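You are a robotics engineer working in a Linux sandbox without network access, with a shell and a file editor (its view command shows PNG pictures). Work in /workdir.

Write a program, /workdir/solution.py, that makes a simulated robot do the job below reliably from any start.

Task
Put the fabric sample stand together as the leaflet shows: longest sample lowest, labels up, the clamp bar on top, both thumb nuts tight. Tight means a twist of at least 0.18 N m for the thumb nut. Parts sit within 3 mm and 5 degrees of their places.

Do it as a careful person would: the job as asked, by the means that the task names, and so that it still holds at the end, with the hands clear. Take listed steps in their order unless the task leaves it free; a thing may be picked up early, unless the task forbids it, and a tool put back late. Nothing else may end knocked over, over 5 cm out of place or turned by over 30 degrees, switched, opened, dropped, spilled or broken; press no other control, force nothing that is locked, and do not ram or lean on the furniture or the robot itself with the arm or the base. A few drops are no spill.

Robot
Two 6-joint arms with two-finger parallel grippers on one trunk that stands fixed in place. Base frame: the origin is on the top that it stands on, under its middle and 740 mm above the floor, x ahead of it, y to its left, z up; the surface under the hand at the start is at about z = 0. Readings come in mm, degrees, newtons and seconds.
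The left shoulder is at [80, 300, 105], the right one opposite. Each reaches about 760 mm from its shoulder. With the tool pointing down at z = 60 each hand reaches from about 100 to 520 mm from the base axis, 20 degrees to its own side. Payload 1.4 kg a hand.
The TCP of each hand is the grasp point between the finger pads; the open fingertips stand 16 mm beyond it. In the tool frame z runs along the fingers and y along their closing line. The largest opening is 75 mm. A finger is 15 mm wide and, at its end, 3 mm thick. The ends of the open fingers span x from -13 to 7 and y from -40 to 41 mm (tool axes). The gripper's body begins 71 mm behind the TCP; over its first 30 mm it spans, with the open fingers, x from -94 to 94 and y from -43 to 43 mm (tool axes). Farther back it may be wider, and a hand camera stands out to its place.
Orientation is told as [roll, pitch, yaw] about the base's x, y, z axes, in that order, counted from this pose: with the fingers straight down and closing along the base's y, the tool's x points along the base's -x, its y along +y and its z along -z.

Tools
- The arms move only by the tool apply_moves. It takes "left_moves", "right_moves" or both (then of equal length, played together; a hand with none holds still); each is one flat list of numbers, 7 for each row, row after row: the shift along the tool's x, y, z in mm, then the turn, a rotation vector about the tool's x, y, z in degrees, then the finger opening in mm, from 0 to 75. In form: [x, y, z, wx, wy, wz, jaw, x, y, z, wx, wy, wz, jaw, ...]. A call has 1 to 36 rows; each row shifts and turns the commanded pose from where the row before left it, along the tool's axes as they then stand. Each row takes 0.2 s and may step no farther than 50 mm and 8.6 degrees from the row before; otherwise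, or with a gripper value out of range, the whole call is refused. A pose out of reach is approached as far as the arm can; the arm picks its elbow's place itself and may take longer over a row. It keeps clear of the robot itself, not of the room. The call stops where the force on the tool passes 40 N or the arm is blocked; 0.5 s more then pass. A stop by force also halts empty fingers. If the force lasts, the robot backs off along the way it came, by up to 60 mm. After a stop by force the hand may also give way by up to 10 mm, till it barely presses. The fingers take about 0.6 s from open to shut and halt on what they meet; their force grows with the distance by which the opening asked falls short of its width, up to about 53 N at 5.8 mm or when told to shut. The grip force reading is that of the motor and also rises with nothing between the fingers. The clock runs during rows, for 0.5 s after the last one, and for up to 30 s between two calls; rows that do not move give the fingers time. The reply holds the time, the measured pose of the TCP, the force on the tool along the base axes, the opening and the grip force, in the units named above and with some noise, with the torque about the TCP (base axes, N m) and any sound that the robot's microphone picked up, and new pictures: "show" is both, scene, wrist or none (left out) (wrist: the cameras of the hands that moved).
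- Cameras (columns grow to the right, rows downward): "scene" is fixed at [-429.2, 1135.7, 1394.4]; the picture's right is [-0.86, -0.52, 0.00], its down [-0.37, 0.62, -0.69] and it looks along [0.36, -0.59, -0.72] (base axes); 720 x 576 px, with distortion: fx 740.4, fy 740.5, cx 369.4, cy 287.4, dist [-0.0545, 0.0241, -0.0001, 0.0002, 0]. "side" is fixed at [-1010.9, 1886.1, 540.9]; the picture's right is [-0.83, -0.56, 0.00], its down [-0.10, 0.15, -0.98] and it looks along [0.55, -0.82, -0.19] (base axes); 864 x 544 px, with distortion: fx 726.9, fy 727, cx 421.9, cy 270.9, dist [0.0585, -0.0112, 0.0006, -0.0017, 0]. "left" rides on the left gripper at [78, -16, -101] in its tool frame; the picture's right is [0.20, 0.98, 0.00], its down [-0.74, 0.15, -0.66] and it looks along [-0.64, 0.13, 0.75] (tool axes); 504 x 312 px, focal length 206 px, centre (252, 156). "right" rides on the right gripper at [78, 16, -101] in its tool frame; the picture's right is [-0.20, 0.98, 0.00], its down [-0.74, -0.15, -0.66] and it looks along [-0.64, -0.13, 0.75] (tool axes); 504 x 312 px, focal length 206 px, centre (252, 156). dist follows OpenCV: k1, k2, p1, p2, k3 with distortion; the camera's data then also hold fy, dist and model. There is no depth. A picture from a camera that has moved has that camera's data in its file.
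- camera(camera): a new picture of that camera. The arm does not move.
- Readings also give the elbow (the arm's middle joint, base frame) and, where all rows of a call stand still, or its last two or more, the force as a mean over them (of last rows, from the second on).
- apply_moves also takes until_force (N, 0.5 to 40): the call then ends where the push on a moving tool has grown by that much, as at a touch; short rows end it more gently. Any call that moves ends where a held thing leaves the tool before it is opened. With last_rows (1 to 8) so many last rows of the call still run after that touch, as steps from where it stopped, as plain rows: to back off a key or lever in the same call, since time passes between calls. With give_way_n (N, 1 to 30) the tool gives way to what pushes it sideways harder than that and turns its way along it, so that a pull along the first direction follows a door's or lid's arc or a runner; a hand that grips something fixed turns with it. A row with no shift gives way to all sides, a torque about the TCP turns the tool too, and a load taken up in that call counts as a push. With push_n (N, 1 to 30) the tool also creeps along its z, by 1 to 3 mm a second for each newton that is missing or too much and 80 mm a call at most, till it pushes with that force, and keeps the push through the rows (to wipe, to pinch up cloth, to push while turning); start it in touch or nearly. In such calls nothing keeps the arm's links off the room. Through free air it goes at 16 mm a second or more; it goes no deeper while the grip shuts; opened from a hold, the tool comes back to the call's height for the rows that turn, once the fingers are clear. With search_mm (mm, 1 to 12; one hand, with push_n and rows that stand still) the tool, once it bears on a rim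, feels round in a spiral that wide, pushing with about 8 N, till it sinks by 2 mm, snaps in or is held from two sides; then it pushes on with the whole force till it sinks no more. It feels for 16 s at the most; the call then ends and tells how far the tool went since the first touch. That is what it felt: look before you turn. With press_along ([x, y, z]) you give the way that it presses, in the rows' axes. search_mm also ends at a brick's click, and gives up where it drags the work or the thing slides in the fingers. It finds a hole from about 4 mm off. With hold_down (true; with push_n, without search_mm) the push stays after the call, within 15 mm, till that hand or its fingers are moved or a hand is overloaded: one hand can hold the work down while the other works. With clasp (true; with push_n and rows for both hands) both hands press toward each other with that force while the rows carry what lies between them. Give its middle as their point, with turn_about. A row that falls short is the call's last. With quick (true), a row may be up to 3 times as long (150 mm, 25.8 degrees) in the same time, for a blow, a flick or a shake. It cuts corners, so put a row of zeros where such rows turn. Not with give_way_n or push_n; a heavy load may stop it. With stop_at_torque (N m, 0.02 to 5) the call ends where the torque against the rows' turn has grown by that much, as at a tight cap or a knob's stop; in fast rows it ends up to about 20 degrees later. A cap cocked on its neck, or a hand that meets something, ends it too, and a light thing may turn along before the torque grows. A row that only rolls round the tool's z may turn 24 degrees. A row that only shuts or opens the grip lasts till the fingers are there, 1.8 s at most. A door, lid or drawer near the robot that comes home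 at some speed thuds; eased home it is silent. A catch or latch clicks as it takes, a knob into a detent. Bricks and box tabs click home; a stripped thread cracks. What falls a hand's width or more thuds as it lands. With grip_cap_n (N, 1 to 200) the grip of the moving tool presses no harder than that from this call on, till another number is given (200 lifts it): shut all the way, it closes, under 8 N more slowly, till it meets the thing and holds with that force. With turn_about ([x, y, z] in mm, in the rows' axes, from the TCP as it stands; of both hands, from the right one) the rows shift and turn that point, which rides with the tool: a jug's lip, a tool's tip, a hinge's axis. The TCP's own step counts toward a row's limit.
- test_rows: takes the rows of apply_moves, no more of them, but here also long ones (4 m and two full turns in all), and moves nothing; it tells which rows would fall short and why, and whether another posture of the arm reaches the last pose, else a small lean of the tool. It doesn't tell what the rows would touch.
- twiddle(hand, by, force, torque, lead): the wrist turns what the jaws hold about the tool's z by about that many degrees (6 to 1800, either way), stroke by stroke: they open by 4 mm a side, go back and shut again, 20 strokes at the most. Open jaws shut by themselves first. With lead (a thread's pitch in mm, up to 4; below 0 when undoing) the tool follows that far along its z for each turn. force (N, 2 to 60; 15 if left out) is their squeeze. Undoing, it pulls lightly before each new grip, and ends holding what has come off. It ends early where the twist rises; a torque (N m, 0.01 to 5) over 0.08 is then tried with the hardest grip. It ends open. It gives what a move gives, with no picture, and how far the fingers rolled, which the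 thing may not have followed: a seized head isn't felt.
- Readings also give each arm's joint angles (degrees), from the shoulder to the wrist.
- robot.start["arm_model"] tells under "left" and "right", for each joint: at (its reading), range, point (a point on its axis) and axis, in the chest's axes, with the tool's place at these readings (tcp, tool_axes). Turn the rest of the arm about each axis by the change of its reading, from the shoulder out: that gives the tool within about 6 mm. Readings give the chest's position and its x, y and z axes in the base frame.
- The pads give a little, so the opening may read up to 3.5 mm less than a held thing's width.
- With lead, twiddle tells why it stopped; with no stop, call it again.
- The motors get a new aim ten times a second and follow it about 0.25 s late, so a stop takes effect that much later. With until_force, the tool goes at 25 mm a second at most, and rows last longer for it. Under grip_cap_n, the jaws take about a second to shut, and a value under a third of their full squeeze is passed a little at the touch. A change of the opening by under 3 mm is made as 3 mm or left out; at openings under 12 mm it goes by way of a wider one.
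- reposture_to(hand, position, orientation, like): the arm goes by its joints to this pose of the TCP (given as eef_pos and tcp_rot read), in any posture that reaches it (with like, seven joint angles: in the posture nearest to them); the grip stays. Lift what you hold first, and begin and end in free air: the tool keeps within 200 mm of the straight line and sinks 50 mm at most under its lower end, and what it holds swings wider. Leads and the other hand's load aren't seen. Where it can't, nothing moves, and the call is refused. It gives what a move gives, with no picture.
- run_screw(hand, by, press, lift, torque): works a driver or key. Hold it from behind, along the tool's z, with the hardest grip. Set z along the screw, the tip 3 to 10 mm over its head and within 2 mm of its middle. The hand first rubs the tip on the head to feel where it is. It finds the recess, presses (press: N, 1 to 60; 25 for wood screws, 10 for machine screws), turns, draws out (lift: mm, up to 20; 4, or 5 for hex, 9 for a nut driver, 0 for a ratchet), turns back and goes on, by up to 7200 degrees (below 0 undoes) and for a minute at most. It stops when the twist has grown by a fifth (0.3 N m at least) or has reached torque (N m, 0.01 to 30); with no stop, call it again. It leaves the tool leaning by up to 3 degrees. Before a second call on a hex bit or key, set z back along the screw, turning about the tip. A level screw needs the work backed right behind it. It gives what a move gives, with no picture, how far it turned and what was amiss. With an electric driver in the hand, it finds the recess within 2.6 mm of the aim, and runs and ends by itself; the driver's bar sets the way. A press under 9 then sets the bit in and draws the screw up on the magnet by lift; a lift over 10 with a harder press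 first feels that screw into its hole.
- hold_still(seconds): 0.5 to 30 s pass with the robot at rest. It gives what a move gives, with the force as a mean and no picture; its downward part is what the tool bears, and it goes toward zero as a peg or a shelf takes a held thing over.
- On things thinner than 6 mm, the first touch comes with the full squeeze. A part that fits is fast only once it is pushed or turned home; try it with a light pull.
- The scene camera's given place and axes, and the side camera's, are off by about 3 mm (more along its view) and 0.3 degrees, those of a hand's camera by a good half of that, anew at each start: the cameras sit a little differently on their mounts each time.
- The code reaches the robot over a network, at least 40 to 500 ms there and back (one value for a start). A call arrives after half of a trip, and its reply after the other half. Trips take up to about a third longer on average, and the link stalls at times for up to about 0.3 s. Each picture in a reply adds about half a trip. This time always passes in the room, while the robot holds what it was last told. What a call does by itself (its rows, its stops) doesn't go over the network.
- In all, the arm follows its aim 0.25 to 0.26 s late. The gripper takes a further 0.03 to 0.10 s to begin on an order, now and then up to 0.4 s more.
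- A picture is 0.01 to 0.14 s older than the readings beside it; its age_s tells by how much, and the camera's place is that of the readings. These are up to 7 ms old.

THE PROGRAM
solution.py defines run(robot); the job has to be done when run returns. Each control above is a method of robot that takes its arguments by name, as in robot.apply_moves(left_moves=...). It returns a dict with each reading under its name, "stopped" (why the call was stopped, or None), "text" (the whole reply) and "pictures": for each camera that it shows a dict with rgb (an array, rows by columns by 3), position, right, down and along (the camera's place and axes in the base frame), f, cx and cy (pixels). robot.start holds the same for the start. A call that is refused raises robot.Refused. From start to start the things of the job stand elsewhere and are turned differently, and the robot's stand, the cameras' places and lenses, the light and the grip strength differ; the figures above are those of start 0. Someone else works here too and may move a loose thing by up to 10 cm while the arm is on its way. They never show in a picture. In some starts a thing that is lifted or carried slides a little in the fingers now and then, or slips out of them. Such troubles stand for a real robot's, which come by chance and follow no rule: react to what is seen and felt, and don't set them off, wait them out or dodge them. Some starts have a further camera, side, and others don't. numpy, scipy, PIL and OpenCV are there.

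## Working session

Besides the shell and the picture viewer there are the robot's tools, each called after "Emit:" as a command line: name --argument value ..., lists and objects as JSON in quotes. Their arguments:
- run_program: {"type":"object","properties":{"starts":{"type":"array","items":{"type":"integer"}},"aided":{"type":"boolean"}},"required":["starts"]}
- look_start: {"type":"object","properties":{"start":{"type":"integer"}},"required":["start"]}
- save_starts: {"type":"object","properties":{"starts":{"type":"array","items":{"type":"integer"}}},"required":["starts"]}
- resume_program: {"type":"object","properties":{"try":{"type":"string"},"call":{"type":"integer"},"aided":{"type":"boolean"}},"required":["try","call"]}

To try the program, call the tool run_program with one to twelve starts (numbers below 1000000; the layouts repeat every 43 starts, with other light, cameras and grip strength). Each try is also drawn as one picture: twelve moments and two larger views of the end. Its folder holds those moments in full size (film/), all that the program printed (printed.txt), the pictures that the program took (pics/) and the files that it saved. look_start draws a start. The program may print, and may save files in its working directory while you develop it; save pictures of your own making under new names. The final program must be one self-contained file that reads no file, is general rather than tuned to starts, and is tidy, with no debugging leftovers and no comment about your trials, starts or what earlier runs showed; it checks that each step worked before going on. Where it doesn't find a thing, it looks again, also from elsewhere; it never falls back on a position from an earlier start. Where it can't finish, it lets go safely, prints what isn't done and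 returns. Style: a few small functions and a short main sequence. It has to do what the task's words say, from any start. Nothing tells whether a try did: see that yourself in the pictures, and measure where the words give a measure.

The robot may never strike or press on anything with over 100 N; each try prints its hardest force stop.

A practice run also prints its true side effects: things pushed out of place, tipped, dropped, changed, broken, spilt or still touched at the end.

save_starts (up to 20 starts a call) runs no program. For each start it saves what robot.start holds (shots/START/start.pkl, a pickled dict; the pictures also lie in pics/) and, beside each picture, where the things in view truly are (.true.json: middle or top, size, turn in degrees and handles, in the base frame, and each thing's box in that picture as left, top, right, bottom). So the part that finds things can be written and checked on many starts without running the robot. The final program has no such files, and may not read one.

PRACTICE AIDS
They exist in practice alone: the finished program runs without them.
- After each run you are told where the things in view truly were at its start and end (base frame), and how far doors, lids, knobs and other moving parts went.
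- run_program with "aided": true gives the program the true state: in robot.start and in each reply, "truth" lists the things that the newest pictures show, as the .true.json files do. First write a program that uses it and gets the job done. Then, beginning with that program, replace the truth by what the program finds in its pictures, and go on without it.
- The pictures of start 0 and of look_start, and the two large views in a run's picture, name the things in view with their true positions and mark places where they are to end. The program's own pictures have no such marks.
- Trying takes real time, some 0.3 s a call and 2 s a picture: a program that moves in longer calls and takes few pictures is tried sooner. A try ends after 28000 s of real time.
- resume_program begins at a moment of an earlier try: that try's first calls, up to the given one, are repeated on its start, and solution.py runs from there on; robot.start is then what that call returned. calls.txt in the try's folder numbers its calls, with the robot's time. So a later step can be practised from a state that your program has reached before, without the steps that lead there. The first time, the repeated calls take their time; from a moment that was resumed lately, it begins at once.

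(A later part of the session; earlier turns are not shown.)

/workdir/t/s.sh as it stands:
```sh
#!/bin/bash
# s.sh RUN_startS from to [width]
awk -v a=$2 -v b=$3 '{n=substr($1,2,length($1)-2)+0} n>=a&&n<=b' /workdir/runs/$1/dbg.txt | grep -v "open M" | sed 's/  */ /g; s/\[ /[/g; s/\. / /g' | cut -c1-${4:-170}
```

```bash
cd /workdir; for s in 559 561 567 569 574; do echo "== $s"; grep -E "DROP|fell|LEANING|PLAN|turned|FORCED|DONE|TROUBLE" runs/041_start$s/dbg.txt | sed 's/  */ /g; s/\[ /[/g; s/\. / /g' | cut -c1-220 | awk '/DROP|FORCED/{p=1} p' | tail -22 | head -16; done
```

```text
== 559
[263] LEANING red s table map [404.8 -49.3 20.8] 21 fit [405.5 -49.5 22 ] (-85, 28) [([406.0, -49.0, 21.0], 96.0, 159)]
[263] PLAN t=2076 red sample [405.1 -47.9 17.1 4.2] None
[263] TROUBLE neither arm can get at the red sample
[274] LEANING red s table map [404.4 -49.2 20.9] 21 fit [405.4 -49.4 23.3] (-86, 31) [([406.0, -49.0, 21.0], 96.0, 159)]
[274] PLAN t=2184 red sample [404.7 -47.8 17.1 4.3] None
[274] TROUBLE neither arm can get at the red sample
[285] LEANING red s table map [404.7 -49.2 20.8] 21 fit [403.4 -49.2 22.4] (-85, 28) [([406.0, -49.0, 21.0], 96.0, 159)]
[285] PLAN t=2249 red sample [405 -47.8 17.1 4.3] None
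[285] TROUBLE neither arm can get at the red sample
[296] LEANING red s table map [404.4 -49.2 20.9] 21 fit [406.1 -50.5 22 ] (-86, 31) [([406.0, -49.0, 21.0], 96.0, 159)]
[296] PLAN t=2349 red sample [404.7 -47.8 17.1 4.3] None
[296] TROUBLE neither arm can get at the red sample
[307] LEANING red s table map [404.1 -49.3 20.9] 21 fit [408.3 -50.2 23.1] (-84, 34) [([406.0, -49.0, 21.0], 96.0, 159)]
[307] PLAN t=2446 red sample [404.4 -47.9 17.2 4.3] None
[307] TROUBLE neither arm can get at the red sample
[318] LEANING red s table map [404.8 -49.1 20.6] 21 fit [405.7 -49.8 22.8] (-85, 31) [([406.0, -49.0, 21.0], 96.0, 159)]
== 561
[276] LEANING green table map [389.2 23.8 20.2] 40 fit [402.8 22.4 18.6] (-90, 44) [([390.0, 25.0, 20.0], -90.0, 41)]
[276] PLAN t=2058 green sample [402.8 19.6 15.8 -0.2] None
[276] TROUBLE neither arm can get at the green sample
[287] LEANING green table map [390.2 23.6 19.8] 41 fit [402.4 22.3 19.4] (-90, 43) [([390.0, 25.0, 20.0], -90.0, 41)]
[287] PLAN t=2197 green sample [402.4 19.6 16.5 0.2] None
[287] TROUBLE neither arm can get at the green sample
[298] LEANING green table map [390.3 23.5 19.5] 41 fit [402.3 22.1 19.3] (-90, 43) [([390.0, 25.0, 20.0], -90.0, 41)]
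[298] PLAN t=2331 green sample [402.3 19.3 16.4 -0.2] None
[298] TROUBLE neither arm can get at the green sample
[311] LEANING green table map [389.6 23.5 19.8] 41 fit [401.7 23 19.4] (-90, 45) [([390.0, 25.0, 20.0], -90.0, 41)]
[311] PLAN t=2435 green sample [401.7 20.2 16.6 -0.1] None
[311] TROUBLE neither arm can get at the green sample
[322] LEANING green table map [390 23.6 20 ] 41 fit [388.4 22.3 18.7] (-90, 44) [([390.0, 25.0, 20.0], -90.0, 41)]
[322] PLAN t=2564 green sample [388.4 19.5 15.8 0.1] None
[322] TROUBLE neither arm can get at the green sample
[333] LEANING green table map [389.7 24 20.1] 40 fit [404.6 22 18.8] (-91, 44) [([390.0, 25.0, 20.0], -90.0, 41)]
== 567
[185] LEANING yello table map [404.3 79.5 16.8] 33 fit [403.8 79 18 ] (-91, 39) [([405.0, 80.0, 17.0], 90.0, 147)]
[185] PLAN t=2015 yellow sample [403.8 76.5 14.9 -0.7] None
[185] TROUBLE neither arm can get at the yellow sample
[196] LEANING yello table map [404.3 79.8 17.6] 35 fit [405.8 78.2 17.6] (-90, 37) [([405.0, 80.0, 17.0], 90.0, 147)]
[196] PLAN t=2143 yellow sample [404.3 77.5 14.3 -0.2] ('mount', 'left', 2.6, array([6.3, 0 , 0 , 180 ]), 20, array([28.5, 0 , 43.8, 0 ]))
[200] TROUBLE the yellow sample lies label down
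[211] LEANING yello table map [404.5 79.5 16.9] 33 fit [402.9 78.6 17.8] (-90, 37) [([405.0, 80.0, 17.0], 90.0, 147)]
[211] PLAN t=2218 yellow sample [402.9 76.2 14.6 -0.1] None
[211] TROUBLE neither arm can get at the yellow sample
[222] LEANING yello table map [404.2 79.5 16.9] 33 fit [407 79.5 18.4] (-90, 42) [([405.0, 80.0, 17.0], 90.0, 147)]
[222] PLAN t=2335 yellow sample [407.1 76.8 15.4 0 ] None
[222] TROUBLE neither arm can get at the yellow sample
[233] LEANING yello table map [404.5 79.5 16.9] 33 fit [406.2 78.1 17.5] (-91, 37) [([405.0, 80.0, 17.0], 90.0, 147)]
[233] PLAN t=2513 yellow sample [406.2 75.7 14.3 -0.6] None
[233] TROUBLE neither arm can get at the yellow sample
[244] LEANING yello table map [403.4 80.8 18.4] 30 fit [404.7 78.9 16 ] (-90, 38) [([405.0, 80.0, 17.0], 90.0, 147)]
== 569
[396] DROP grey sample [416.7 -59.8 112.2 -2.3] [-4.4 21 16.6]
[397] fell [([420.0, -19.0, 17.0], -90.0, 32)]
[397] TROUBLE dropped grey 
[408] LEANING grey table map [418.4 -17.6 16.8] 31 fit [418.2 -15.9 19.6] (-89, 46) [([420.0, -19.0, 17.0], -90.0, 32)]
[408] PLAN t=2293 grey sample [418.3 -18.8 16.8 1.5] None
[408] TROUBLE neither arm can get at the grey sample
[417] LEANING grey table map [418.8 -17.4 17 ] 29 fit [417.3 -15 21.4] (-88, 42) [([420.0, -19.0, 17.0], -90.0, 32)]
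[417] PLAN t=2390 grey sample [417.4 -17.6 18.4 1.7] None
[417] TROUBLE neither arm can get at the grey sample
[426] LEANING grey table map [418.6 -17 17.1] 29 fit [419.3 -15 19.6] (-90, 40) [([420.0, -19.0, 17.0], -90.0, 32)]
[426] PLAN t=2503 grey sample [419.4 -17.5 16.5 0.4] None
[426] TROUBLE neither arm can get at the grey sample
[437] LEANING grey table map [418.6 -18.5 18.1] 32 fit [418.1 -15.1 23.2] (-87, 47) [([420.0, -19.0, 17.0], -90.0, 32)]
[437] PLAN t=2620 grey sample [418.4 -18 20.4 2.5] None
[437] TROUBLE neither arm can get at the grey sample
[448] LEANING grey table map [418.4 -17 17.5] 26 fit [418.2 -15.5 20 ] (-89, 41) [([420.0, -19.0, 17.0], -90.0, 32)]
== 574
[192] LEANING teal lost map [385.6 133.7 16.7] 26 fit [385.7 131.9 16.8] (-93, 26) [([386.0, 134.0, 17.0], 87.0, 154)]
[192] PLAN t=1678 teal sample [385.7 130.1 13.3 -2.6] None
[192] TROUBLE neither arm can get at the teal sample
[203] LEANING teal table map [384.5 133.7 17.1] 26 fit [384.1 132.7 15 ] (-92, 30) [([386.0, 134.0, 17.0], 87.0, 154)]
[203] PLAN t=1872 teal sample [384.5 132 13.5 -2.3] None
[203] TROUBLE neither arm can get at the teal sample
[214] LEANING teal table map [385.3 133.7 16.7] 26 fit [385.7 132.8 17.9] (-93, 26) [([386.0, 134.0, 17.0], 87.0, 154)]
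[214] PLAN t=2037 teal sample [385.3 132 13.1 -2.2] None
[214] TROUBLE neither arm can get at the teal sample
[225] LEANING teal table map [385.2 133.6 16.6] 26 fit [386.7 130.6 13.3] (-92, 36) [([386.0, 134.0, 17.0], 87.0, 154)]
[225] PLAN t=2190 teal sample [385.2 131.9 13 -2.2] None
[225] TROUBLE neither arm can get at the teal sample
[236] LEANING teal table map [385.6 133.2 16.5] 26 fit [384.9 131.3 15.3] (-92, 30) [([386.0, 134.0, 17.0], 87.0, 154)]
[236] PLAN t=2344 teal sample [385.6 131.5 12.9 -1.9] None
[236] TROUBLE neither arm can get at the teal sample
[247] LEANING teal table map [385.5 133.7 16.6] 26 fit [394.2 128.5 9.8] (-92, 46) [([386.0, 134.0, 17.0], 87.0, 154)]
```

```bash
cd /workdir && for s in 559 561 563 565 567 569 571 574 577 581 588 594; do echo "== $s"; grep -E "fell|PLAN|turned|FORCED|DONE|TROUBLE" runs/041_start$s/dbg.txt | grep -v "dropped" | sed 's/  */ /g; s/\[ /[/g; s/\. / /g; s/array(.*//; s/PLAN t=[0-9]* //; s/ sample//; s/\.0//g; s/TROUBLE/T/' | cut -c1-80 | awk '/fell|FORCED/{p=1} /DONE/{if(p)print "   DONE"; p=0} p' | grep -v "neither" | awk '/None/{n++; if(n>1)next} !/None/{n=0} {print}' | head -24; done
```

```text
== 559
[112] fell [([399, 84, 16], -88, 27)]
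[125] yellow [398.1 81.3 12.6 1.6] ('mount', 'left', 1.7, 
   DONE
[160] fell [([406, -49, 21], 96, 159)]
[171] red [405.2 -48.2 17.1 4.2] ('mount', 'right', 1.3, 
[175] T the red lies label down
[186] red [405.3 -48 17.1 4.3] None
[331] T the red can't be fitted
== 561
[45] FORCED FLIP teal
[54] teal [276.7 116.1 0 -3.9] ('turn', 'left', 3.2, 
[64] turned teal [([299, 93, 4], 109, 180)]
[73] teal [297.3 92.3 0.1 18.5] ('mount', 'right', 0.5, 
[75] T the teal lies label down
[86] teal [297.1 92.1 0.2 18.6] ('turn', 'left', 2.2, 
[96] turned teal [([401, 70, 65], -89, 32)]
[105] teal [400.1 80.5 -0.3 -5.6] ('turn', 'left', 0.7, 
[111] T the fingers didn't close on the teal as they should
[123] teal [401.1 72.9 0.1 -1.6] ('mount', 'right', 1.1, 
[133] T the right arm was stopped: stopped in row 6 (right hand): the held thing
[145] teal [318.9 80.4 0.2 1.5] ('mount', 'right', 0.6, 
   DONE
[230] fell [([390, 25, 20], -90, 41)]
[241] green [402.9 19.3 16.3 -0.5] None
== 563
[16] FORCED FLIP navy
[28] navy [292.8 -218.9 0 0.8] ('turn', 'right', 4.4, 
[35] T the right arm has no free way
[52] navy [289.7 -174.7 0.1 -19.8] ('mount', 'right', 0.7, 
   DONE
[119] fell [([337, 86, 16], 93, 156)]
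[130] green [336.4 83.4 12.3 2.7] ('mount', 'left', 1.1, 
[134] T the green lies label down
[145] green [336.5 83.5 12.3 2.7] ('turn', 'left', 8.7, 
[151] T the left arm was stopped: stopped in row 1 (left hand): the force on the
[163] green [336.9 83.7 12.2 2.7] ('turn', 'left', 10.7, 
[170] T the left arm has no free way
[187] green [289.8 -147.9 -0.1 -39.4] ('mount', 'left', 0.5, 
[191] T the green lies label down
[202] green [289.9 -147.9 -0 -39.4] ('turn', 'right', 2, 
[212] turned green [([215, 201, 59], -150, 32)]
[219] green [188 210.8 0.1 -76.2] ('mount', 'left', 2.1, 
   DONE
[242] FORCED FLIP yellow
[251] yellow [387.6 -82.6 -0 -7.4] None
== 565
[37] fell [([381, -98, 43], -95, 56)]
[48] navy [381 -98.2 43.4 -5.4] ('turn', 'left', 1.4, 
[58] turned navy [([142, 95, 4], 169, 0)]
[67] navy [139.2 95.2 0.8 -101.3] ('mount', 'left', 2.4, 
   DONE
[111] fell [([378, -66, 53], 89, 90)]
[122] teal [375.5 -69.5 53.7 -3.6] ('turn', 'right', 0.5, 
[134] turned teal [([340, 49, 4], -70, 0)]
[143] teal [337 49.4 0.2 20.5] ('mount', 'right', 0.4, 
   DONE
[199] fell [([381, -51, 37], -90, 34)]
[208] green [376.7 -52.3 31.8 0.7] None
[219] green [378.6 -51.7 34 0.4] ('mount', 'right', 1.9, 
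   DONE
[258] fell [([394, -109, 45], -90, 67)]
[269] yellow [391.8 -106.5 44.7 0.8] ('turn', 'left', 3, 
[279] turned yello [([312, 28, 4], -90, 0)]
[288] yellow [308.8 28.3 0 0.5] ('mount', 'right', 0.3, 
   DONE
[345] fell [([422, -41, 44], -90, 62)]
[356] beige [419.1 -38.3 47.6 0.2] None
== 567
[132] fell [([405, 80, 17], 90, 147)]
[143] yellow [404.8 76.9 15.1 -0.5] None
[196] yellow [404.3 77.5 14.3 -0.2] ('mount', 'left', 2.6, 
[200] T the yellow lies label down
[211] yellow [402.9 76.2 14.6 -0.1] None
== 569
[33] fell [([372, -56, 24], -82, 0)]
[44] navy [381.6 -68.8 2.3 7.7] None
[55] navy [372.3 -55.7 20 7.5] ('mount', 'right', 2.5, 
[63] T the fingers didn't close on the navy as they should
[75] navy [371.9 -55.4 19.9 7.5] ('mount', 'right', 3.8, 
   DONE
[133] fell [([378, -54, 34], -87, 24)]
[142] teal [377.1 -54.1 30.1 3.3] ('mount', 'right', 1.6, 
   DONE
[239] fell [([410, -96, 77], -92, 67)]
[250] red [406.2 -90.2 77 -2.4] ('turn', 'left', 0.6, 
[262] turned red s [([311, 14, 4], -90, 0)]
[271] red [310 14.8 0.1 -0 ] ('mount', 'right', 2.1, 
   DONE
[313] fell [([417, -94, 85], -87, 68)]
[324] beige [416.6 -90.2 85.2 3.5] ('turn', 'left', 0.6, 
[334] turned beige [([311, 13, 4], -92, 0)]
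[343] beige [309.3 14.4 0.3 -1.7] ('mount', 'right', 2.1, 
   DONE
[397] fell [([420, -19, 17], -90, 32)]
[408] grey [418.3 -18.8 16.8 1.5] None
== 571
[32] fell [([368, 63, 22], 94, 166)]
[43] navy [365.8 64.7 19.6 2.8] ('mount', 'left', 2.1, 
[47] T the navy lies label down
[58] navy [369 62 15.6 3.7] None
[69] navy [366.4 62.2 18.3 4.2] ('turn', 'right', 4.3, 
[76] T the right arm has no free way
[91] navy [163 205 1 81.] ('lay', 'left', 4.3, 
[108] navy [264.8 -125.5 0 0.3] ('mount', 'left', 0.8, 
[110] T the navy lies label down
[121] navy [265.1 -128.1 0 0.1] ('turn', 'right', 2.7, 
[128] T the right arm has no free way
[145] navy [269.8 -125.2 0.1 -20.5] ('mount', 'left', 0.6, 
[147] T the navy lies label down
[158] navy [269.9 -125.2 0.1 -20.6] ('turn', 'right', 2, 
[163] T the right arm has no free way
[180] navy [269.9 -124.3 0.1 -20.7] ('mount', 'left', 0.6, 
[182] T the navy lies label down
[193] navy [269.9 -124.4 0.1 -20.7] ('turn', 'right', 2, 
[198] T the right arm has no free way
[215] navy [266.6 -124.8 0.1 -20.3] ('mount', 'left', 0.6, 
[217] T the navy lies label down
[228] navy [266.7 -124.8 0.1 -20.3] ('turn', 'right', 1.9, 
[233] T the right arm has no free way
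[250] navy [270 -127.1 0 -20.6] ('mount', 'left', 0.6, 
== 574
[93] fell [([386, 134, 17], 87, 154)]
[102] teal [385.4 131.5 13.1 -2.3] ('mount', 'left', 1.4, 
[104] T the teal lies label down
[115] teal [385.7 131.8 13.1 -2.3] None
[260] T the teal can't be fitted
== 577
[47] fell [([407, -160, 24], -60, 0)]
[56] navy [396.9 -167 30.2 29.4] None
[67] navy [407.5 -160.4 20.1 30.4] ('mount', 'right', 2.9, 
[77] T the fingers didn't close on the navy as they should
[89] navy [407.2 -160.4 20.3 30.3] ('mount', 'right', 4.3, 
[95] T the navy isn't where it was
[104] navy [407.7 -158.4 20.5 27 ] ('mount', 'right', 4, 
[121] T the foot isn't where it was
[138] navy [462.7 -326.4 -0 38.8] ('mount', 'right', 0.5, 
[142] T the navy isn't where it was
[150] navy [398.1 -372.2 0 38.8] ('mount', 'right', 0.6, 
   DONE
[189] fell [([429, -190, 17], 135, 151)]
[198] teal [425.7 -189.5 7.5 46.3] ('lay', 'right', 6.6, 
[202] T the teal lies label down
[211] teal [424.3 -188.4 8.6 46.1] None
== 581
[37] fell [([370, -198, 44], -91, 62)]
[48] navy [378.5 -195.4 41.9 -0.2] ('turn', 'right', 1.3, 
[60] turned navy [([253, 204, 21], 51, 47)]
[64] T the right arm was stopped: out of reach
[65] T the right arm was stopped: out of reach
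[66] T the right arm was stopped: out of reach
[67] T the right arm was stopped: out of reach
[67] T the right arm can't get free
== 588
[80] fell [([341, 270, 4], -91, 0)]
[91] teal [337.6 268.9 -0 -1.2] ('mount', 'left', 0.6, 
   DONE
[114] FORCED FLIP green
[121] green [151.5 599 0 -178.8] ('turn', 'left', 1.4, 
[131] turned green [([375, 7, 11], -106, 14)]
[140] green [373 7 6.7 -15.8] ('mount', 'left', 0.5, 
   DONE
[165] FORCED FLIP yellow
[172] yellow [336 49.9 -0 -17.2] ('turn', 'right', 6.4, 
[179] T the right arm has no free way
[196] yellow [343.1 52.3 -0.1 20.3] ('mount', 'left', 0.3, 
   DONE
[271] fell [([361, 103, 15], 91, 153)]
[282] beige [357.7 99.7 16.1 -3 ] None
[337] beige [357.1 103.7 11.5 0.4] ('mount', 'left', 1.3, 
[339] T the beige lies label down
[350] beige [356.9 102 18.1 -0.8] None
[429] beige [357.7 103.7 11.5 0.5] ('turn', 'left', 2.7, 
[441] turned beige [([288, 20, 4], -71, 0)]
[441] T the beige can't be fitted
== 594
[32] fell [([311, 121, 80], -90, 27)]
[43] navy [313.7 120.6 76.2 -0.4] ('mount', 'left', 0.5, 
   DONE
[68] FORCED FLIP teal
[77] teal [322.3 260 0 16 ] None
```

```bash
cd /workdir && bash t/s.sh 041_start581 48 70 260; cat t/calls.py; python3 t/calls.py 041_start581 57 68 | cut -c1-330
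```

```text
[48] obs left dcam 4.5 0.4 foot? navy yell clam | lost 
[48] LEANING navy table map [370.6 -202.4 45.7] 35 fit [378.5 -198.9 43.8] (-90, 61) [([370.0, -198.0, 44.0], -91.0, 62)]
[48] PLAN t=451 navy sample [378.5 -195.4 41.9 -0.2] ('turn', 'right', 1.3, array([0., 3., 4., -166.]), 90, array([243.8, 198.6, 36.8, -31.3]))
[54] grip 7.7 56.8 tip [376.1 -205.4 48.9] F [-1.6, -1.3, 7.8] M [0.65, -0.19, -0.06]
[58] let go [249 208.8 24.4 139.9] [251 211.2 0 139.9] [([254.0, 206.0, 22.0], 51.0, 52)]
[60] turned navy [([253.0, 204.0, 21.0], 51.0, 47)]
[61] obs scene dcam 0.1 0.0 foot teal gree yell red beig? grey clam firs seco | lost 
[63] obs right dcam 2.4 0.6 navy red | lost 
[64] STOP None right hand out of reach, approached as far as the arm can: row 6 (row 6: the arm would meet the other arm; short by 7.0 mm and 5.0 degrees) right joints allow a turn about the tool's z of: [70.0, 0.0]
[64] TROUBLE the right arm was stopped: out of reach
[65] STOP None right hand out of reach, approached as far as the arm can: row 1 (row 1: the arm would meet the other arm; short by 11.0 mm and 1.0 degrees) right joints allow a turn about the tool's z of: [70.0, 0.0]
[65] TROUBLE the right arm was stopped: out of reach
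[66] STOP None right hand out of reach, approached as far as the arm can: row 1 (row 1: the arm would meet the other arm; short by 12.0 mm and 1.0 degrees) right joints allow a turn about the tool's z of: [70.0, 0.0]
[66] TROUBLE the right arm was stopped: out of reach
[67] STOP None right hand out of reach, approached as far as the arm can: row 1 (row 1: the arm would meet the other arm; short by 11.0 mm and 1.0 degrees) right joints allow a turn about the tool's z of: [70.0, 0.0]
[67] TROUBLE the right arm was stopped: out of reach
[67] TROUBLE the right arm can't get free
[68] END t=554 clock 227.2 [('left', array([0.2, 0.3, -0.2, 0.2, -0.1, -0.8])), ('right', array([0.1, 0.3, -0.5, 2.9, 1 , -2.2]))]
import sys;sys.path.insert(0,'/workdir')
from lib import *
# calls.py RUN_startS a b : for each call, command end and readings (tip)
np.set_printoptions(precision=1)
L=pickle.load(open(f'runs/{sys.argv[1]}/log.pkl','rb'));a,b=map(int,sys.argv[2:4]);C={}
for e in L:
    r=e['reply'];n=e.get('n',0)
    for side in BASES:
        if e['name']=='start' or e['name']=='reposture_to' and e['kw']['hand']==side: C[side]=read_pose(r,side)
        if side+'_moves' in e.get('kw',{}) and e['name']=='apply_moves':
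            rows=np.reshape(e['kw'][side+'_moves'],(-1,7))
            for w in rows: C[side]=C[side]@pose(w[:3],rot(w[3:6]))
            T=read_pose(r,side)
            if a<=n<=b: print(n,side[0],len(rows),'cmd',apply(C[side],[[0,0,16]])[0],'tip',apply(T,[[0,0,16]])[0],'q',inverse(side,T),'dq',inverse(side,C[side])-inverse(side,T),'F',r[side+'_ft_force'],r[side+'_width'],'STOP' if r['stopped'] else 'SHORT' if 'out of reach' in r['text'] else '')
            if r['stopped'] or 'out of reach' in r['text']: C[side]=T
57 r 2 cmd [247.5 218.3  30.7] tip [241.4 217.7  36.6] q [76.2 31.1 94.5 13.6 -3.4 72.3] dq [-0.4  0.9  0.6 -1.9 -0.7  0.4] F [1.0, 1.3, 1.1] 7.3 
58 r 4 cmd [247.3 217.8  14.9] tip [245.5 222.2  33.6] q [76.2 31.8 95.4 10.3 -4.2 72.5] dq [-0.3  1.5  1.4 -1.8  0.1  0.1] F [-0.7, 0.1, 2.1] 7.3 
59 r 3 cmd [247.3 217.8  14.9] tip [245.  219.7  27.1] q [76.1 32.2 96.  10.1 -4.1 72.5] dq [-0.3  1.1  0.9 -1.6  0.   0.1] F [0.4, 0.3, 0.1] 36.2 
60 r 7 cmd [250.4 219.5  78.8] tip [245.1 216.4  57.2] q [76.1 29.7 91.9 17.8 -4.3 72.9] dq [-0.3 -1.4 -1.6  1.1 -0.5  0.2] F [-0.5, -0.1, -1.3] 36.2 
62 r 12 cmd [224.3 135.3 171.1] tip [225.6 136.2 154.9] q [68.9 23.4 69.  56.7  2.5  7.4] dq [-0.3 -1.3 -1.3  0.9  0.9 -1.1] F [-0.1, -0.5, -1.1] 75.0 
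64 r 9 cmd [160.1 168.2 161. ] tip [163.5 164.6 163.2] q [ 82.1  34.7  48.6  73.9 -20.9 -40.6] dq [ 1.6  2.8 -4.   3.4 -4.3 -7.5] F [-0.3, -2.3, -2.7] 75.0 SHORT
65 r 4 cmd [160.8 162.  178.6] tip [164.5 163.4 166.7] q [ 82.1  34.8  47.5  75.  -21.6 -41.8] dq [ 0.6 -1.7  0.4 -0.2 -0.4  0.4] F [-0.8, -3.6, -2.4] 75.0 SHORT
66 r 4 cmd [161.9 160.6 182. ] tip [164.5 163.  166.6] q [ 82.1  34.7  47.7  74.9 -21.6 -41.8] dq [ 0.6 -1.5 -0.8  0.8 -1.  -0.8] F [0.1, -3.2, -2.2] 75.0 SHORT
67 r 4 cmd [161.9 160.3 181.9] tip [164.5 162.9 166.8] q [ 82.1  34.6  47.9  74.8 -21.7 -41.8] dq [ 0.6 -1.4 -0.8  0.9 -0.9 -0.8] F [-0.2, 0.3, 0.4] 75.0 SHORT
68 r 27 cmd [ 209.3 -486.7  116.1] tip [ 201.1 -486.3  119.1] q [-52.  -20.3 119.3  59.3  -0.4   3.4] dq [ 1.3  1.2 -0.1 -1.   0.1 -0.3] F [0.8, -0.3, 1.1] 75.0 
```

```bash
cd /workdir && cat t/lib.py 2>/dev/null | head -5; sed -n 1,200p lib.py; cat t/keep.py
```

```text
import glob,pickle,json,os,time
for _f in sorted(glob.glob('/workdir/src/[a-y]_*.py')): exec(compile(open(_f).read(),_f,'exec'))
np.set_printoptions(precision=2,suppress=True,linewidth=170)
def truth(s):
    T={}
    for f in sorted(glob.glob(f'/workdir/shots/{s%43}/pics/*.true.json')):
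        for th in json.load(open(f))['things']: T[(th['name'],tuple(th['centre']))]=th
    return list(T.values())
def true_frames(world,things):
    out={};nuts=[p for p in world.parts if p.kind=='nut']
    for t in things:
        if t['name']=='thumb nut': p=nuts.pop(0)
        elif t['name'] in('fabric sample','clamp bar','sample stand foot'): p=[p for p in world.parts if p.size[0]==t['size'][1]][0]
        else: continue
        out[p]=planar(*t['centre'][:2],t['yaw']+90)
    return out
def draw(view,items,k=2,mask=False):
    im=cv2.resize(view.picture['rgb'],None,fx=k,fy=k,interpolation=cv2.INTER_CUBIC)
    if mask:
        cs,_=cv2.findContours(cv2.resize(np.uint8(view.free>9e3),None,fx=k,fy=k),cv2.RETR_LIST,cv2.CHAIN_APPROX_NONE);cv2.drawContours(im,cs,-1,(255,0,255))
    for p,F in items:
        P=p.outline()[0]+[0,0,p.size[2]]
        if p.kind=='foot': P=np.r_[P,POSTS]
        elif p.kind!='nut': P=np.r_[P,p.holes]
        else: P=np.r_[P,p.outline()[0]]
        uv,z=view.project(apply(F,P))
        for u in uv[z>20]:
            if abs(u).max()<3000: cv2.circle(im,tuple(np.int32((u*k+(k-1)/2)*16)),int(14),(0,255,0),-1,cv2.LINE_AA,4)
    return im
def sheet(ims,cols,name='/workdir/v/m.png'):
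    H=max(i.shape[0] for i in ims);W=max(i.shape[1] for i in ims)
    ims=[cv2.copyMakeBorder(i,0,H-i.shape[0],0,W-i.shape[1],0) for i in ims]
    while len(ims)%cols: ims.append(ims[0]*0)
    cv2.imwrite(name,np.vstack([np.hstack(ims[i:i+cols]) for i in range(0,len(ims),cols)])[...,::-1])
def true_world(s):
    w=World(pickle.load(open(f'/workdir/shots/{s}/start.pkl','rb')));T=truth(s)
    for p,F in true_frames(w,T).items(): w.place(p,F,spread=1.0)
    l=[t for t in T if 'leaflet' in t['name']]
    w.leaflet=planar(*l[0]['centre'][:2],l[0]['yaw']+90)@pose((-93,0,0)) if l else planar(664,-192,-3)@pose((-93,0,0))
    w.bench=w.frame(w.foot);w.parked={s:parking(w,s) for s in BASES}
    return w
SURVEYS=sorted(glob.glob('/workdir/runs/024_start*'))
def replay(d,w=None):
    """yields (world, name, picture, opening, slack) for each picture of a logged run, keeping world.postures"""
    L=pickle.load(open(d+'/log.pkl','rb'))
    width={s:75. for s in BASES}
    for e in L:
        r=e['reply']
        for s in BASES:
            if s+'_eef_pos' in r: w.postures[s]=inverse(s,read_pose(r,s));width[s]=r[s+'_width']
        if e['name']=='start': yield 'scene',r['pictures']['scene'],0,0
        if e['name']=='camera':
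            n=e['kw']['camera'];yield n,r['pictures'][n],width.get(n,0),e.get('slack',0)
def world_for(d,true=True):
    s=int(d.split('start')[-1]);w=World(pickle.load(open(d+'/log.pkl','rb'))[0]['reply']);tw=true_world(s%43)
    if true:
        for p,q in zip(w.parts,tw.parts): w.place(p,tw.frame(q),spread=1.0)
        w.bench,w.leaflet=tw.bench,tw.leaflet
    return w,tw
def dump_world(w): return dict(world={k:v for k,v in vars(w).items() if k not in('parts','foot')},parts=[dict(vars(p)) for p in w.parts])
def load_world(d):
    w=World(pickle.load(open('/workdir/shots/0/start.pkl','rb')));vars(w).update(d['world'])
    for p,v in zip(w.parts,d['parts']): vars(p).update({k:x for k,x in v.items() if k not in('size','colour')})
    for p,v in zip(w.parts,d['parts']):
        if 'origin' not in v:
            s=w.state[p.slot];p.origin=pose(s[:3],rot(s[3:]*[1,1,0])@rot(s[3:]*UP));w.state[p.slot]=0
    return w
def dump_view(w,v,f,**extra):
    pic={**v.picture,'rgb':cv2.imencode('.png',v.picture['rgb'])[1]}
    pickle.dump(dict(dump_world(w),view={**{k:x for k,x in vars(v).items() if k not in('image','picture','free')},'picture':pic,'free':cv2.imencode('.png',np.uint16(np.clip(v.free,0,1e4)))[1]},extra=extra),open(f,'wb'))
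def load_view(f):
    d=pickle.load(open(f,'rb'));w=load_world(d);x=d['view'];x['picture']['rgb']=cv2.imdecode(x['picture']['rgb'],-1);x['free']=cv2.imdecode(x['free'],-1);x['free']=np.float32(x['free'])*(1e4 if x['free'].dtype==np.uint8 else 1)
    v=View(x['name'],x['picture']);vars(v).update(x);return w,v,d['extra']
import sys,re;sys.path.insert(0,'/workdir')
from lib import *
np.set_printoptions(precision=0)
for f in sorted(glob.glob(f'runs/{sys.argv[1]}_*/log.pkl')):
    L=pickle.load(open(f,'rb'));C={};Q={}
    for e in L:
        r=e['reply']
        for side in BASES:
            if e['name']=='start' or e['name']=='reposture_to' and e['kw']['hand']==side: C[side]=read_pose(r,side)
            if side+'_moves' in e.get('kw',{}) and e['name']=='apply_moves':
                rows=np.reshape(e['kw'][side+'_moves'],(-1,7));P=[C[side]]
                for w in rows: C[side]=C[side]@pose(w[:3],rot(w[3:6]));P.append(C[side])
                q=inverse(side,np.array(P));B=arm_balls(side,q,hand_balls(rows[-1,6] if rows[-1,6] else r[side+'_width']))
                G=dict(pole=balls_as_obstacles(POLE_BALLS+[0,0,0,9]),base=[box((92,230,62),pose((*b,0))) for b in BASES.values()],own=balls_as_obstacles(np.array([[*BASES[side],100,80],[*BASES[side],170,45]])),other=balls_as_obstacles(whole_arm(OTHER[side],inverse(OTHER[side],read_pose(r,OTHER[side])))))
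                g={k:clearance(B,v) for k,v in G.items()}
                m=re.search(r'row (\d+): the arm would meet',r['text'])
                if m:
                    k=int(m[1]);k0=min(g,key=lambda x:g[x][k]);print(f[9:17],e['n'],'REFUSED',k,k0,g[k0][k-1:k+1],'ball',np.argmin([clearance(b[None],G[k0]) for b in B[k]]),apply(P[k],[[0,0,16]])[0])
                else:
                    k0=min(g,key=lambda x:g[x].min());k=g[k0].argmin()
                    if g[k0].min()<12: print(f[9:17],e['n'],'ok',k0,g[k0].min().round(),'ball',np.argmin([clearance(b[None],G[k0]) for b in B[k]]),apply(P[k],[[0,0,16]])[0])
                if r['stopped'] or 'out of reach' in r['text']: C[side]=read_pose(r,side)
```

```bash
cd /workdir && export OMP_NUM_THREADS=1 OPENBLAS_NUM_THREADS=1; timeout 500 python3 t/keep.py 041 2>&1 | grep -E "REFUSED|other" | head -30; grep -h "STOP" runs/03[89]_*/dbg.txt runs/041_*/dbg.txt 2>/dev/null | sed 's/row [0-9]*//g; s/[0-9.]* mm.*//' | cut -d' ' -f2- | cut -c1-130 | sort | uniq -c | sort -rn | head; ls runs/039_start541
```

```text
start563 218 ok other 9.0 ball 41 [127. 147. 174.]
start563 220 ok other 8.0 ball 41 [127. 147. 174.]
start571 90 ok other 9.0 ball 9 [103. 142. 214.]
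start571 92 ok other 9.0 ball 9 [103. 142. 214.]
start581 64 REFUSED 6 other [22.  2.] ball 41 [160. 168. 161.]
start581 65 REFUSED 1 other [17. 16.] ball 41 [161. 162. 175.]
start581 66 REFUSED 1 other [18. 18.] ball 41 [162. 161. 178.]
start581 67 REFUSED 1 other [18. 20.] ball 41 [163. 159. 178.]
      8 STOP stopped in  (right hand): the held thing left the tool; the commanded pose is now the measured one right joints allow a turn 
      4 STOP None right hand out of reach, approached as far as the arm can:  (: the arm would meet the other arm; short by 
      2 STOP stopped in  (left hand): the held thing left the tool; the commanded pose is now the measured one left joints allow a turn ab
      1 STOP stopped in  (left hand): the force on the tool passed its limit at 40 N (the readings are from after the stop); the commanded
      1 STOP None left hand out of reach, approached as far as the arm can:  (: the arm can't take that pose from this posture; short by 
calls.txt
film
film.png
pics
printed.txt
solution.py
```

```bash
cd /workdir && bash t/s.sh 041_start561 86 112 230; python3 t/calls.py 041_start561 87 96 | cut -c1-250; ls runs/041_start561/pics | sed -n 30,50p
```

```text
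[86] obs left dcam 0.4 0.1 foot navy? teal red seco | lost 
[86] LEANING teal table map [297.1 92.1 4.2] 0 fit [296.3 93.9 4.7] (-72, 2) [([299.0, 93.0, 4.0], 109.0, 180)]
[86] PLAN t=580 teal sample [297.1 92.1 0.2 18.6] ('turn', 'left', 2.2, array([-102.5, 0 , 0 , 0 ]), 15, array([381.4, 75 , 197.3, -0 ]))
[90] grip 49.0 57.9 tip [199.9 59.8 4.6] F [-3.7, -0.7, 8.1] M [0.0, 0.16, 0.0]
[94] let go [439.9 74.7 108.8 -1.8] [436.3 74.7 0 -1.8] [([441.0, 74.0, 105.0], -90.0, 64)]
[96] turned teal [([401.0, 70.0, 65.0], -89.0, 32)]
[97] obs scene dcam 0.1 0.0 teal? gree yell red beig grey clam firs seco | lost 
[99] obs left dcam 1.6 0.1 foot navy teal yell red seco | lost 
[103] obs right dcam 0.5 0.1 foot navy teal red firs seco | lost 
[105] obs right dcam 0.5 0.1 foot navy teal gree yell red firs | lost 
[105] LEANING teal table map [402 78.1 4.1] 0 fit [399.7 76.9 1.3] (-96, 66) [([402.0, 79.0, 4.0], -93.0, 0)]
[105] PLAN t=738 teal sample [400.1 80.5 -0.3 -5.6] ('turn', 'left', 0.7, array([18.9, 3 , 4 , 180 ]), 90, array([308.9, 73.9, 37.1, 180 ]))
[111] grip 0.0 42.8 tip [418.8 77 9.8] F [0.0, 1.2, 3.9] M [-0.01, 0.03, -0.02]
[111] TROUBLE the fingers didn't close on the teal sample as they should
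87 l 16 cmd [191.6  56.   47.1] tip [188.6  49.8  55.1] q [-80.3   3.1 117.4  59.5  13.4 -80. ] dq [-0.   0.6  1.9 -1.1  1.4 -0.8] F [0.0, 0.4, 0.7] 67.9 
88 l 6 cmd [194.6  59.8  22.2] tip [188.1  50.3  29.4] q [-80.5   5.2 121.4  53.6  13.6 -79.1] dq [ 1.   0.5  1.8 -1.1  1.2  0. ] F [0.8, -0.8, 0.9] 67.9 
89 l 8 cmd [202.2  63.1  -7.4] tip [193.5  53.9   3.1] q [-79.3   7.2 125.8  47.   13.8 -81. ] dq [ 1.5  1.1  2.  -2.1  1.1 -1.6] F [-4.8, -3.1, 10.7] 67.9 
90 l 3 cmd [202.2  63.1  -7.4] tip [194.1  54.3   3.3] q [-79.3   7.1 125.9  46.9  14.  -81.3] dq [ 1.5  1.2  1.9 -2.   0.9 -1.4] F [-3.7, -0.7, 8.1] 49.0 
91 l 6 cmd [202.5  59.3  50.3] tip [194.3  58.5  38.3] q [-79.1   3.7 121.   56.2  14.  -81.8] dq [ 1.  -1.6 -0.8  1.1  1.1 -0.8] F [0.3, -0.4, -1.4] 49.0 
92 l 29 cmd [398.3  82.8 238.1] tip [392.9  75.6 240.8] q [-56.8  -7.8 144.6 -64.9  55.3 -12.8] dq [ 1.4  0.8  0.6 -2.  -0.4 -0.1] F [-0.3, 0.6, 0.1] 49.0 
93 l 2 cmd [398.3  78.2 211.7] tip [392.   76.  212.7] q [-56.9  -3.5 148.3 -72.1  55.4 -12.7] dq [ 1.6  1.4  0.6 -3.3 -2.2 -0.1] F [-0.8, 0.6, 0.8] 49.0 
94 l 4 cmd [398.1  78.6 195.9] tip [393.5  77.5 206.4] q [-56.3  -0.5 149.9 -79.1  54.6 -12.8] dq [ 1.1  2.   0.7 -1.5 -1.4  0.1] F [-1.4, 0.1, 2.5] 49.0 
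95 l 3 cmd [398.1  78.6 195.9] tip [394.2  76.2 198.6] q [-56.3   0.7 150.3 -79.7  54.2 -12.7] dq [ 1.   0.8  0.3 -0.9 -1.1 -0.1] F [-0.9, -0.5, 0.6] 70.2 
96 l 6 cmd [397.1  78.3 248.6] tip [393.   78.3 234.7] q [-56.2  -7.4 146.6 -67.6  54.1 -12.4] dq [ 0.8 -0.9 -1.5  1.1 -1.2 -0.1] F [-0.2, -0.4, -2.0] 70.2 
037_right.png
059_scene.json
059_scene.png
062_right.json
062_right.png
067_left.json
067_left.png
070_left.json
070_left.png
084_scene.json
084_scene.png
087_left.json
087_left.png
092_right.json
092_right.png
095_right.json
095_right.png
097_right.json
097_right.png
101_scene.json
101_scene.png
```

```bash
cd /workdir && grep -H "LEANING" runs/041_*/dbg.txt | sed 's/runs.041_start//; s/.dbg.txt//; s/  */ /g; s/\[ /[/g; s/\. / /g; s/\.[0-9]//g; s/LEANING//' | awk '{k=$NF $(NF-1) $(NF-2) $(NF-3); c[k]++; if(c[k]<=2) print}' | cut -c1-150
```

```text
559:[125]  yello table map [398 83 16] 27 fit [401 82 16] (-89, 30) [([399, 84, 16], -88, 27)]
559:[171]  red s table map [404 -49 20] 21 fit [403 -50 23] (-86, 30) [([406, -49, 21], 96, 159)]
559:[186]  red s table map [405 -49 20] 21 fit [402 -49 22] (-85, 31) [([406, -49, 21], 96, 159)]
561:[54]  teal table map [276 116 4 ] 0 fit [275 117 3] (-94, 3) [([278, 117, 4], -94, 0)]
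561:[73]  teal table map [297 92 4] 0 fit [297 92 2] (-72, 1) [([299, 93, 4], 109, 180)]
561:[86]  teal table map [297 92 4] 0 fit [296 93 4] (-72, 2) [([299, 93, 4], 109, 180)]
561:[105]  teal table map [402 78 4] 0 fit [399 76 1] (-96, 66) [([402, 79, 4], -93, 0)]
561:[123]  teal table map [401 72 4] 0 fit [401 74 5] (-92, 4) [([401, 74, 4], -92, 0)]
561:[145]  teal table map [318 80 4] 0 fit [317 80 4] (-89, 7) [([319, 81, 4], -89, 0)]
561:[241]  green table map [389 23 19] 40 fit [403 22 19] (-90, 43) [([390, 25, 20], -90, 41)]
561:[252]  green table map [390 23 19] 41 fit [391 22 18] (-89, 43) [([390, 25, 20], -90, 41)]
563:[28]  navy table map [292 -218 4 ] 0 fit [297 -219 4] (-89, 3) [([292, -218, 4], -89, 0)]
563:[52]  navy table map [289 -174 4] 0 fit [295 -176 1] (-110, 2) [([289, -173, 4], -110, 0)]
563:[130]  green table map [336 85 15] 24 fit [335 85 18] (-87, 33) [([337, 86, 16], 93, 156)]
563:[145]  green table map [336 85 15] 24 fit [335 84 17] (-87, 29) [([337, 86, 16], 93, 156)]
563:[163]  green table map [336 85 15] 24 fit [338 84 16] (-87, 26) [([338, 87, 16], 93, 156)]
563:[187]  green table map [289 -147 3] 0 fit [291 -146 4] (-129, 3) [([290, -147, 4], 51, 180)]
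563:[202]  green table map [289 -147 4 ] 0 fit [290 -147 4] (-129, 7) [([290, -147, 4], 51, 180)]
563:[219]  green table map [188 210 4] 1 fit [188 199 3] (-167, 2) [([188, 210, 4], -166, 0)]
563:[251]  yello table map [387 -82 4 ] 0 fit [389 -80 4] (-98, 2) [([388, -83, 4], -97, 0)]
563:[262]  yello table map [387 -82 4 ] 0 fit [390 -81 3] (-98, 1) [([388, -83, 4], -97, 0)]
565:[48]  navy table map [380 -98 43] 57 fit [380 -100 46] (-95, 43) [([381, -98, 43], -95, 56)]
565:[67]  navy table map [139 95 4] 0 fit [138 93 4] (169, 11) [([142, 95, 4], 169, 0)]
565:[122]  teal table map [374 -79 31] 1 fit [375 -65 53] (-94, 89) [([378, -66, 53], 89, 90)]
565:[143]  teal table map [337 49 4] 0 fit [337 48 4] (-70, 3) [([340, 49, 4], -70, 0)]
565:[208]  green table map [379 -49 36] 29 fit [376 -49 34] (-89, 38) [([381, -51, 37], -90, 34)]
565:[219]  green table map [378 -49 37] 34 fit [376 -50 35 ] (-89, 37) [([381, -51, 37], -90, 34)]
565:[269]  yello table map [391 -107 44] 68 fit [391 -109 47] (-89, 54) [([394, -109, 45], -90, 67)]
565:[288]  yello table map [308 28 4 ] 0 fit [309 29 3] (-90, 1) [([312, 28, 4], -90, 0)]
565:[356]  beige table map [419 -40 43] 62 fit [419 -35 50] (-90, 42) [([422, -41, 44], -90, 62)]
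565:[367]  beige table map [419 -40 44] 62 fit [419 -37 45] (-89, 57) [([422, -41, 44], -90, 62)]
567:[143]  yello table map [404 79 17 ] 33 fit [404 79 18] (-91, 40) [([405, 80, 17], 90, 147)]
567:[154]  yello table map [403 79 16] 32 fit [403 78 17] (-90, 37) [([405, 80, 17], 90, 147)]
569:[44]  navy table map [381 -68 6] 7 fit [376 -55 24] (-84, 6) [([372, -56, 24], -82, 0)]
569:[55]  navy table map [372 -55 24 ] 0 fit [379 -55 25] (-83, 2) [([372, -56, 24], -82, 0)]
569:[75]  navy table map [372 -55 23] 0 fit [373 -56 22] (-82, 2) [([372, -57, 24], -81, 0)]
569:[142]  teal table map [377 -52 33] 24 fit [378 -54 31] (-87, 29) [([378, -54, 34], -87, 24)]
569:[250]  red s table map [408 -90 74] 49 fit [406 -93 78] (-92, 63) [([410, -95, 77], -92, 68)]
569:[271]  red s table map [310 14 4] 0 fit [320 14 5] (-90, 1) [([311, 14, 4], -90, 0)]
569:[324]  beige table map [431 -113 90] 5 fit [416 -93 87] (-87, 61) [([417, -94, 85], -87, 68)]
569:[343]  beige table map [309 14 4] 0 fit [306 16 7] (-91, 9) [([311, 13, 4], -92, 0)]
569:[408]  grey table map [418 -17 16] 31 fit [418 -15 19] (-89, 46) [([420, -19, 17], -90, 32)]
569:[417]  grey table map [418 -17 17 ] 29 fit [417 -15 21] (-88, 42) [([420, -19, 17], -90, 32)]
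571:[43]  navy table map [365 64 23] 6 fit [365 63 22] (-85, 16) [([368, 63, 22], 94, 166)]
571:[58]  navy table map [369 61 19] 6 fit [368 61 20] (-86, 18) [([368, 63, 22], 94, 166)]
571:[91]  navy table map [163 205 5.] 0 fit [165 207 5] (-9, 2) [([164, 207, 4], 171, 180)]
571:[121]  navy table map [265 -128 4 ] 0 fit [269 -127 2] (-89, 3) [([266, -127, 4], 90, 180)]
571:[145]  navy table map [269 -125 4] 0 fit [271 -125 4] (-110, 7) [([271, -124, 4], 69, 180)]
571:[158]  navy table map [269 -125 4] 0 fit [273 -125 2] (-111, 4) [([271, -124, 4], 69, 180)]
571:[180]  navy table map [269 -124 4] 0 fit [270 -124 4] (-111, 3) [([271, -123, 4], 69, 180)]
571:[193]  navy table map [269 -124 4] 0 fit [269 -123 5] (-111, 2) [([271, -123, 4], 69, 180)]
571:[250]  navy table map [270 -127 4 ] 0 fit [270 -125 4] (-110, 3) [([272, -125, 4], 69, 180)]
571:[263]  navy table map [270 -127 4 ] 0 fit [271 -128 4] (-110, 3) [([272, -125, 4], 69, 180)]
574:[102]  teal table map [385 133 16] 26 fit [387 131 17 ] (-93, 28) [([386, 134, 17], 87, 154)]
574:[115]  teal table map [385 133 16] 26 fit [386 131 14] (-94, 32) [([386, 134, 17], 87, 154)]
577:[56]  navy table map [395 -165 33] 35 fit [392 -167 25] (-60, 2) [([407, -160, 24], -60, 0)]
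577:[67]  navy table map [407 -160 24] 0 fit [404 -161 24] (-59, 3) [([407, -160, 24], -60, 0)]
577:[89]  navy table map [407 -160 24] 0 fit [398 -163 23] (-62, 3) [([407, -158, 24], -63, 0)]
577:[104]  navy table map [407 -158 24] 0 fit [393 -163 26] (-62, 4) [([407, -158, 24], -63, 0)]
577:[198]  teal lost map [389 -158 116] 0 fit [427 -191 10] (-44, 36) [([429, -190, 17], 135, 151)]
577:[211]  teal table map [427 -191 17] 29 fit [426 -190 11] (-44, 38) [([429, -190, 17], 135, 151)]
581:[48]  navy table map [370 -202 45] 35 fit [378 -198 43] (-90, 61) [([370, -198, 44], -91, 62)]
588:[91]  teal table map [337 268 4 ] 0 fit [339 268 3] (-91, 6) [([341, 270, 4], -91, 0)]
588:[121]  green table map [151 599 4 ] 0 fit [139 600 4 ] (91, 1) [([154, 599, 4], 91, 0)]
588:[140]  green table map [372 6 10] 14 fit [371 6 10] (-106, 20) [([375, 7, 11], -106, 14)]
588:[172]  yello table map [336 49 4 ] 0 fit [340 48 3] (-107, 10) [([339, 51, 4], -107, 0)]
588:[196]  yello table map [343 52 3] 0 fit [342 51 3] (-70, 3) [([346, 54, 4], -70, 0)]
588:[282]  beige table map [357 102 15] 27 fit [357 97 19] (-93, 41) [([361, 103, 15], 91, 153)]
588:[293]  beige table map [357 102 15] 26 fit [352 100 24] (-90, 42) [([361, 103, 15], 91, 153)]
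594:[43]  navy table map [311 120 79] 26 fit [314 120 80] (-91, 28) [([311, 121, 80], -90, 27)]
594:[77]  teal table map [322 260 4 ] 0 fit [322 260 4] (-74, 7) [([324, 260, 4], -74, 0)]
594:[88]  teal table map [322 260 4] 0 fit [324 262 3 ] (-75, 2) [([324, 260, 4], -74, 0)]
```

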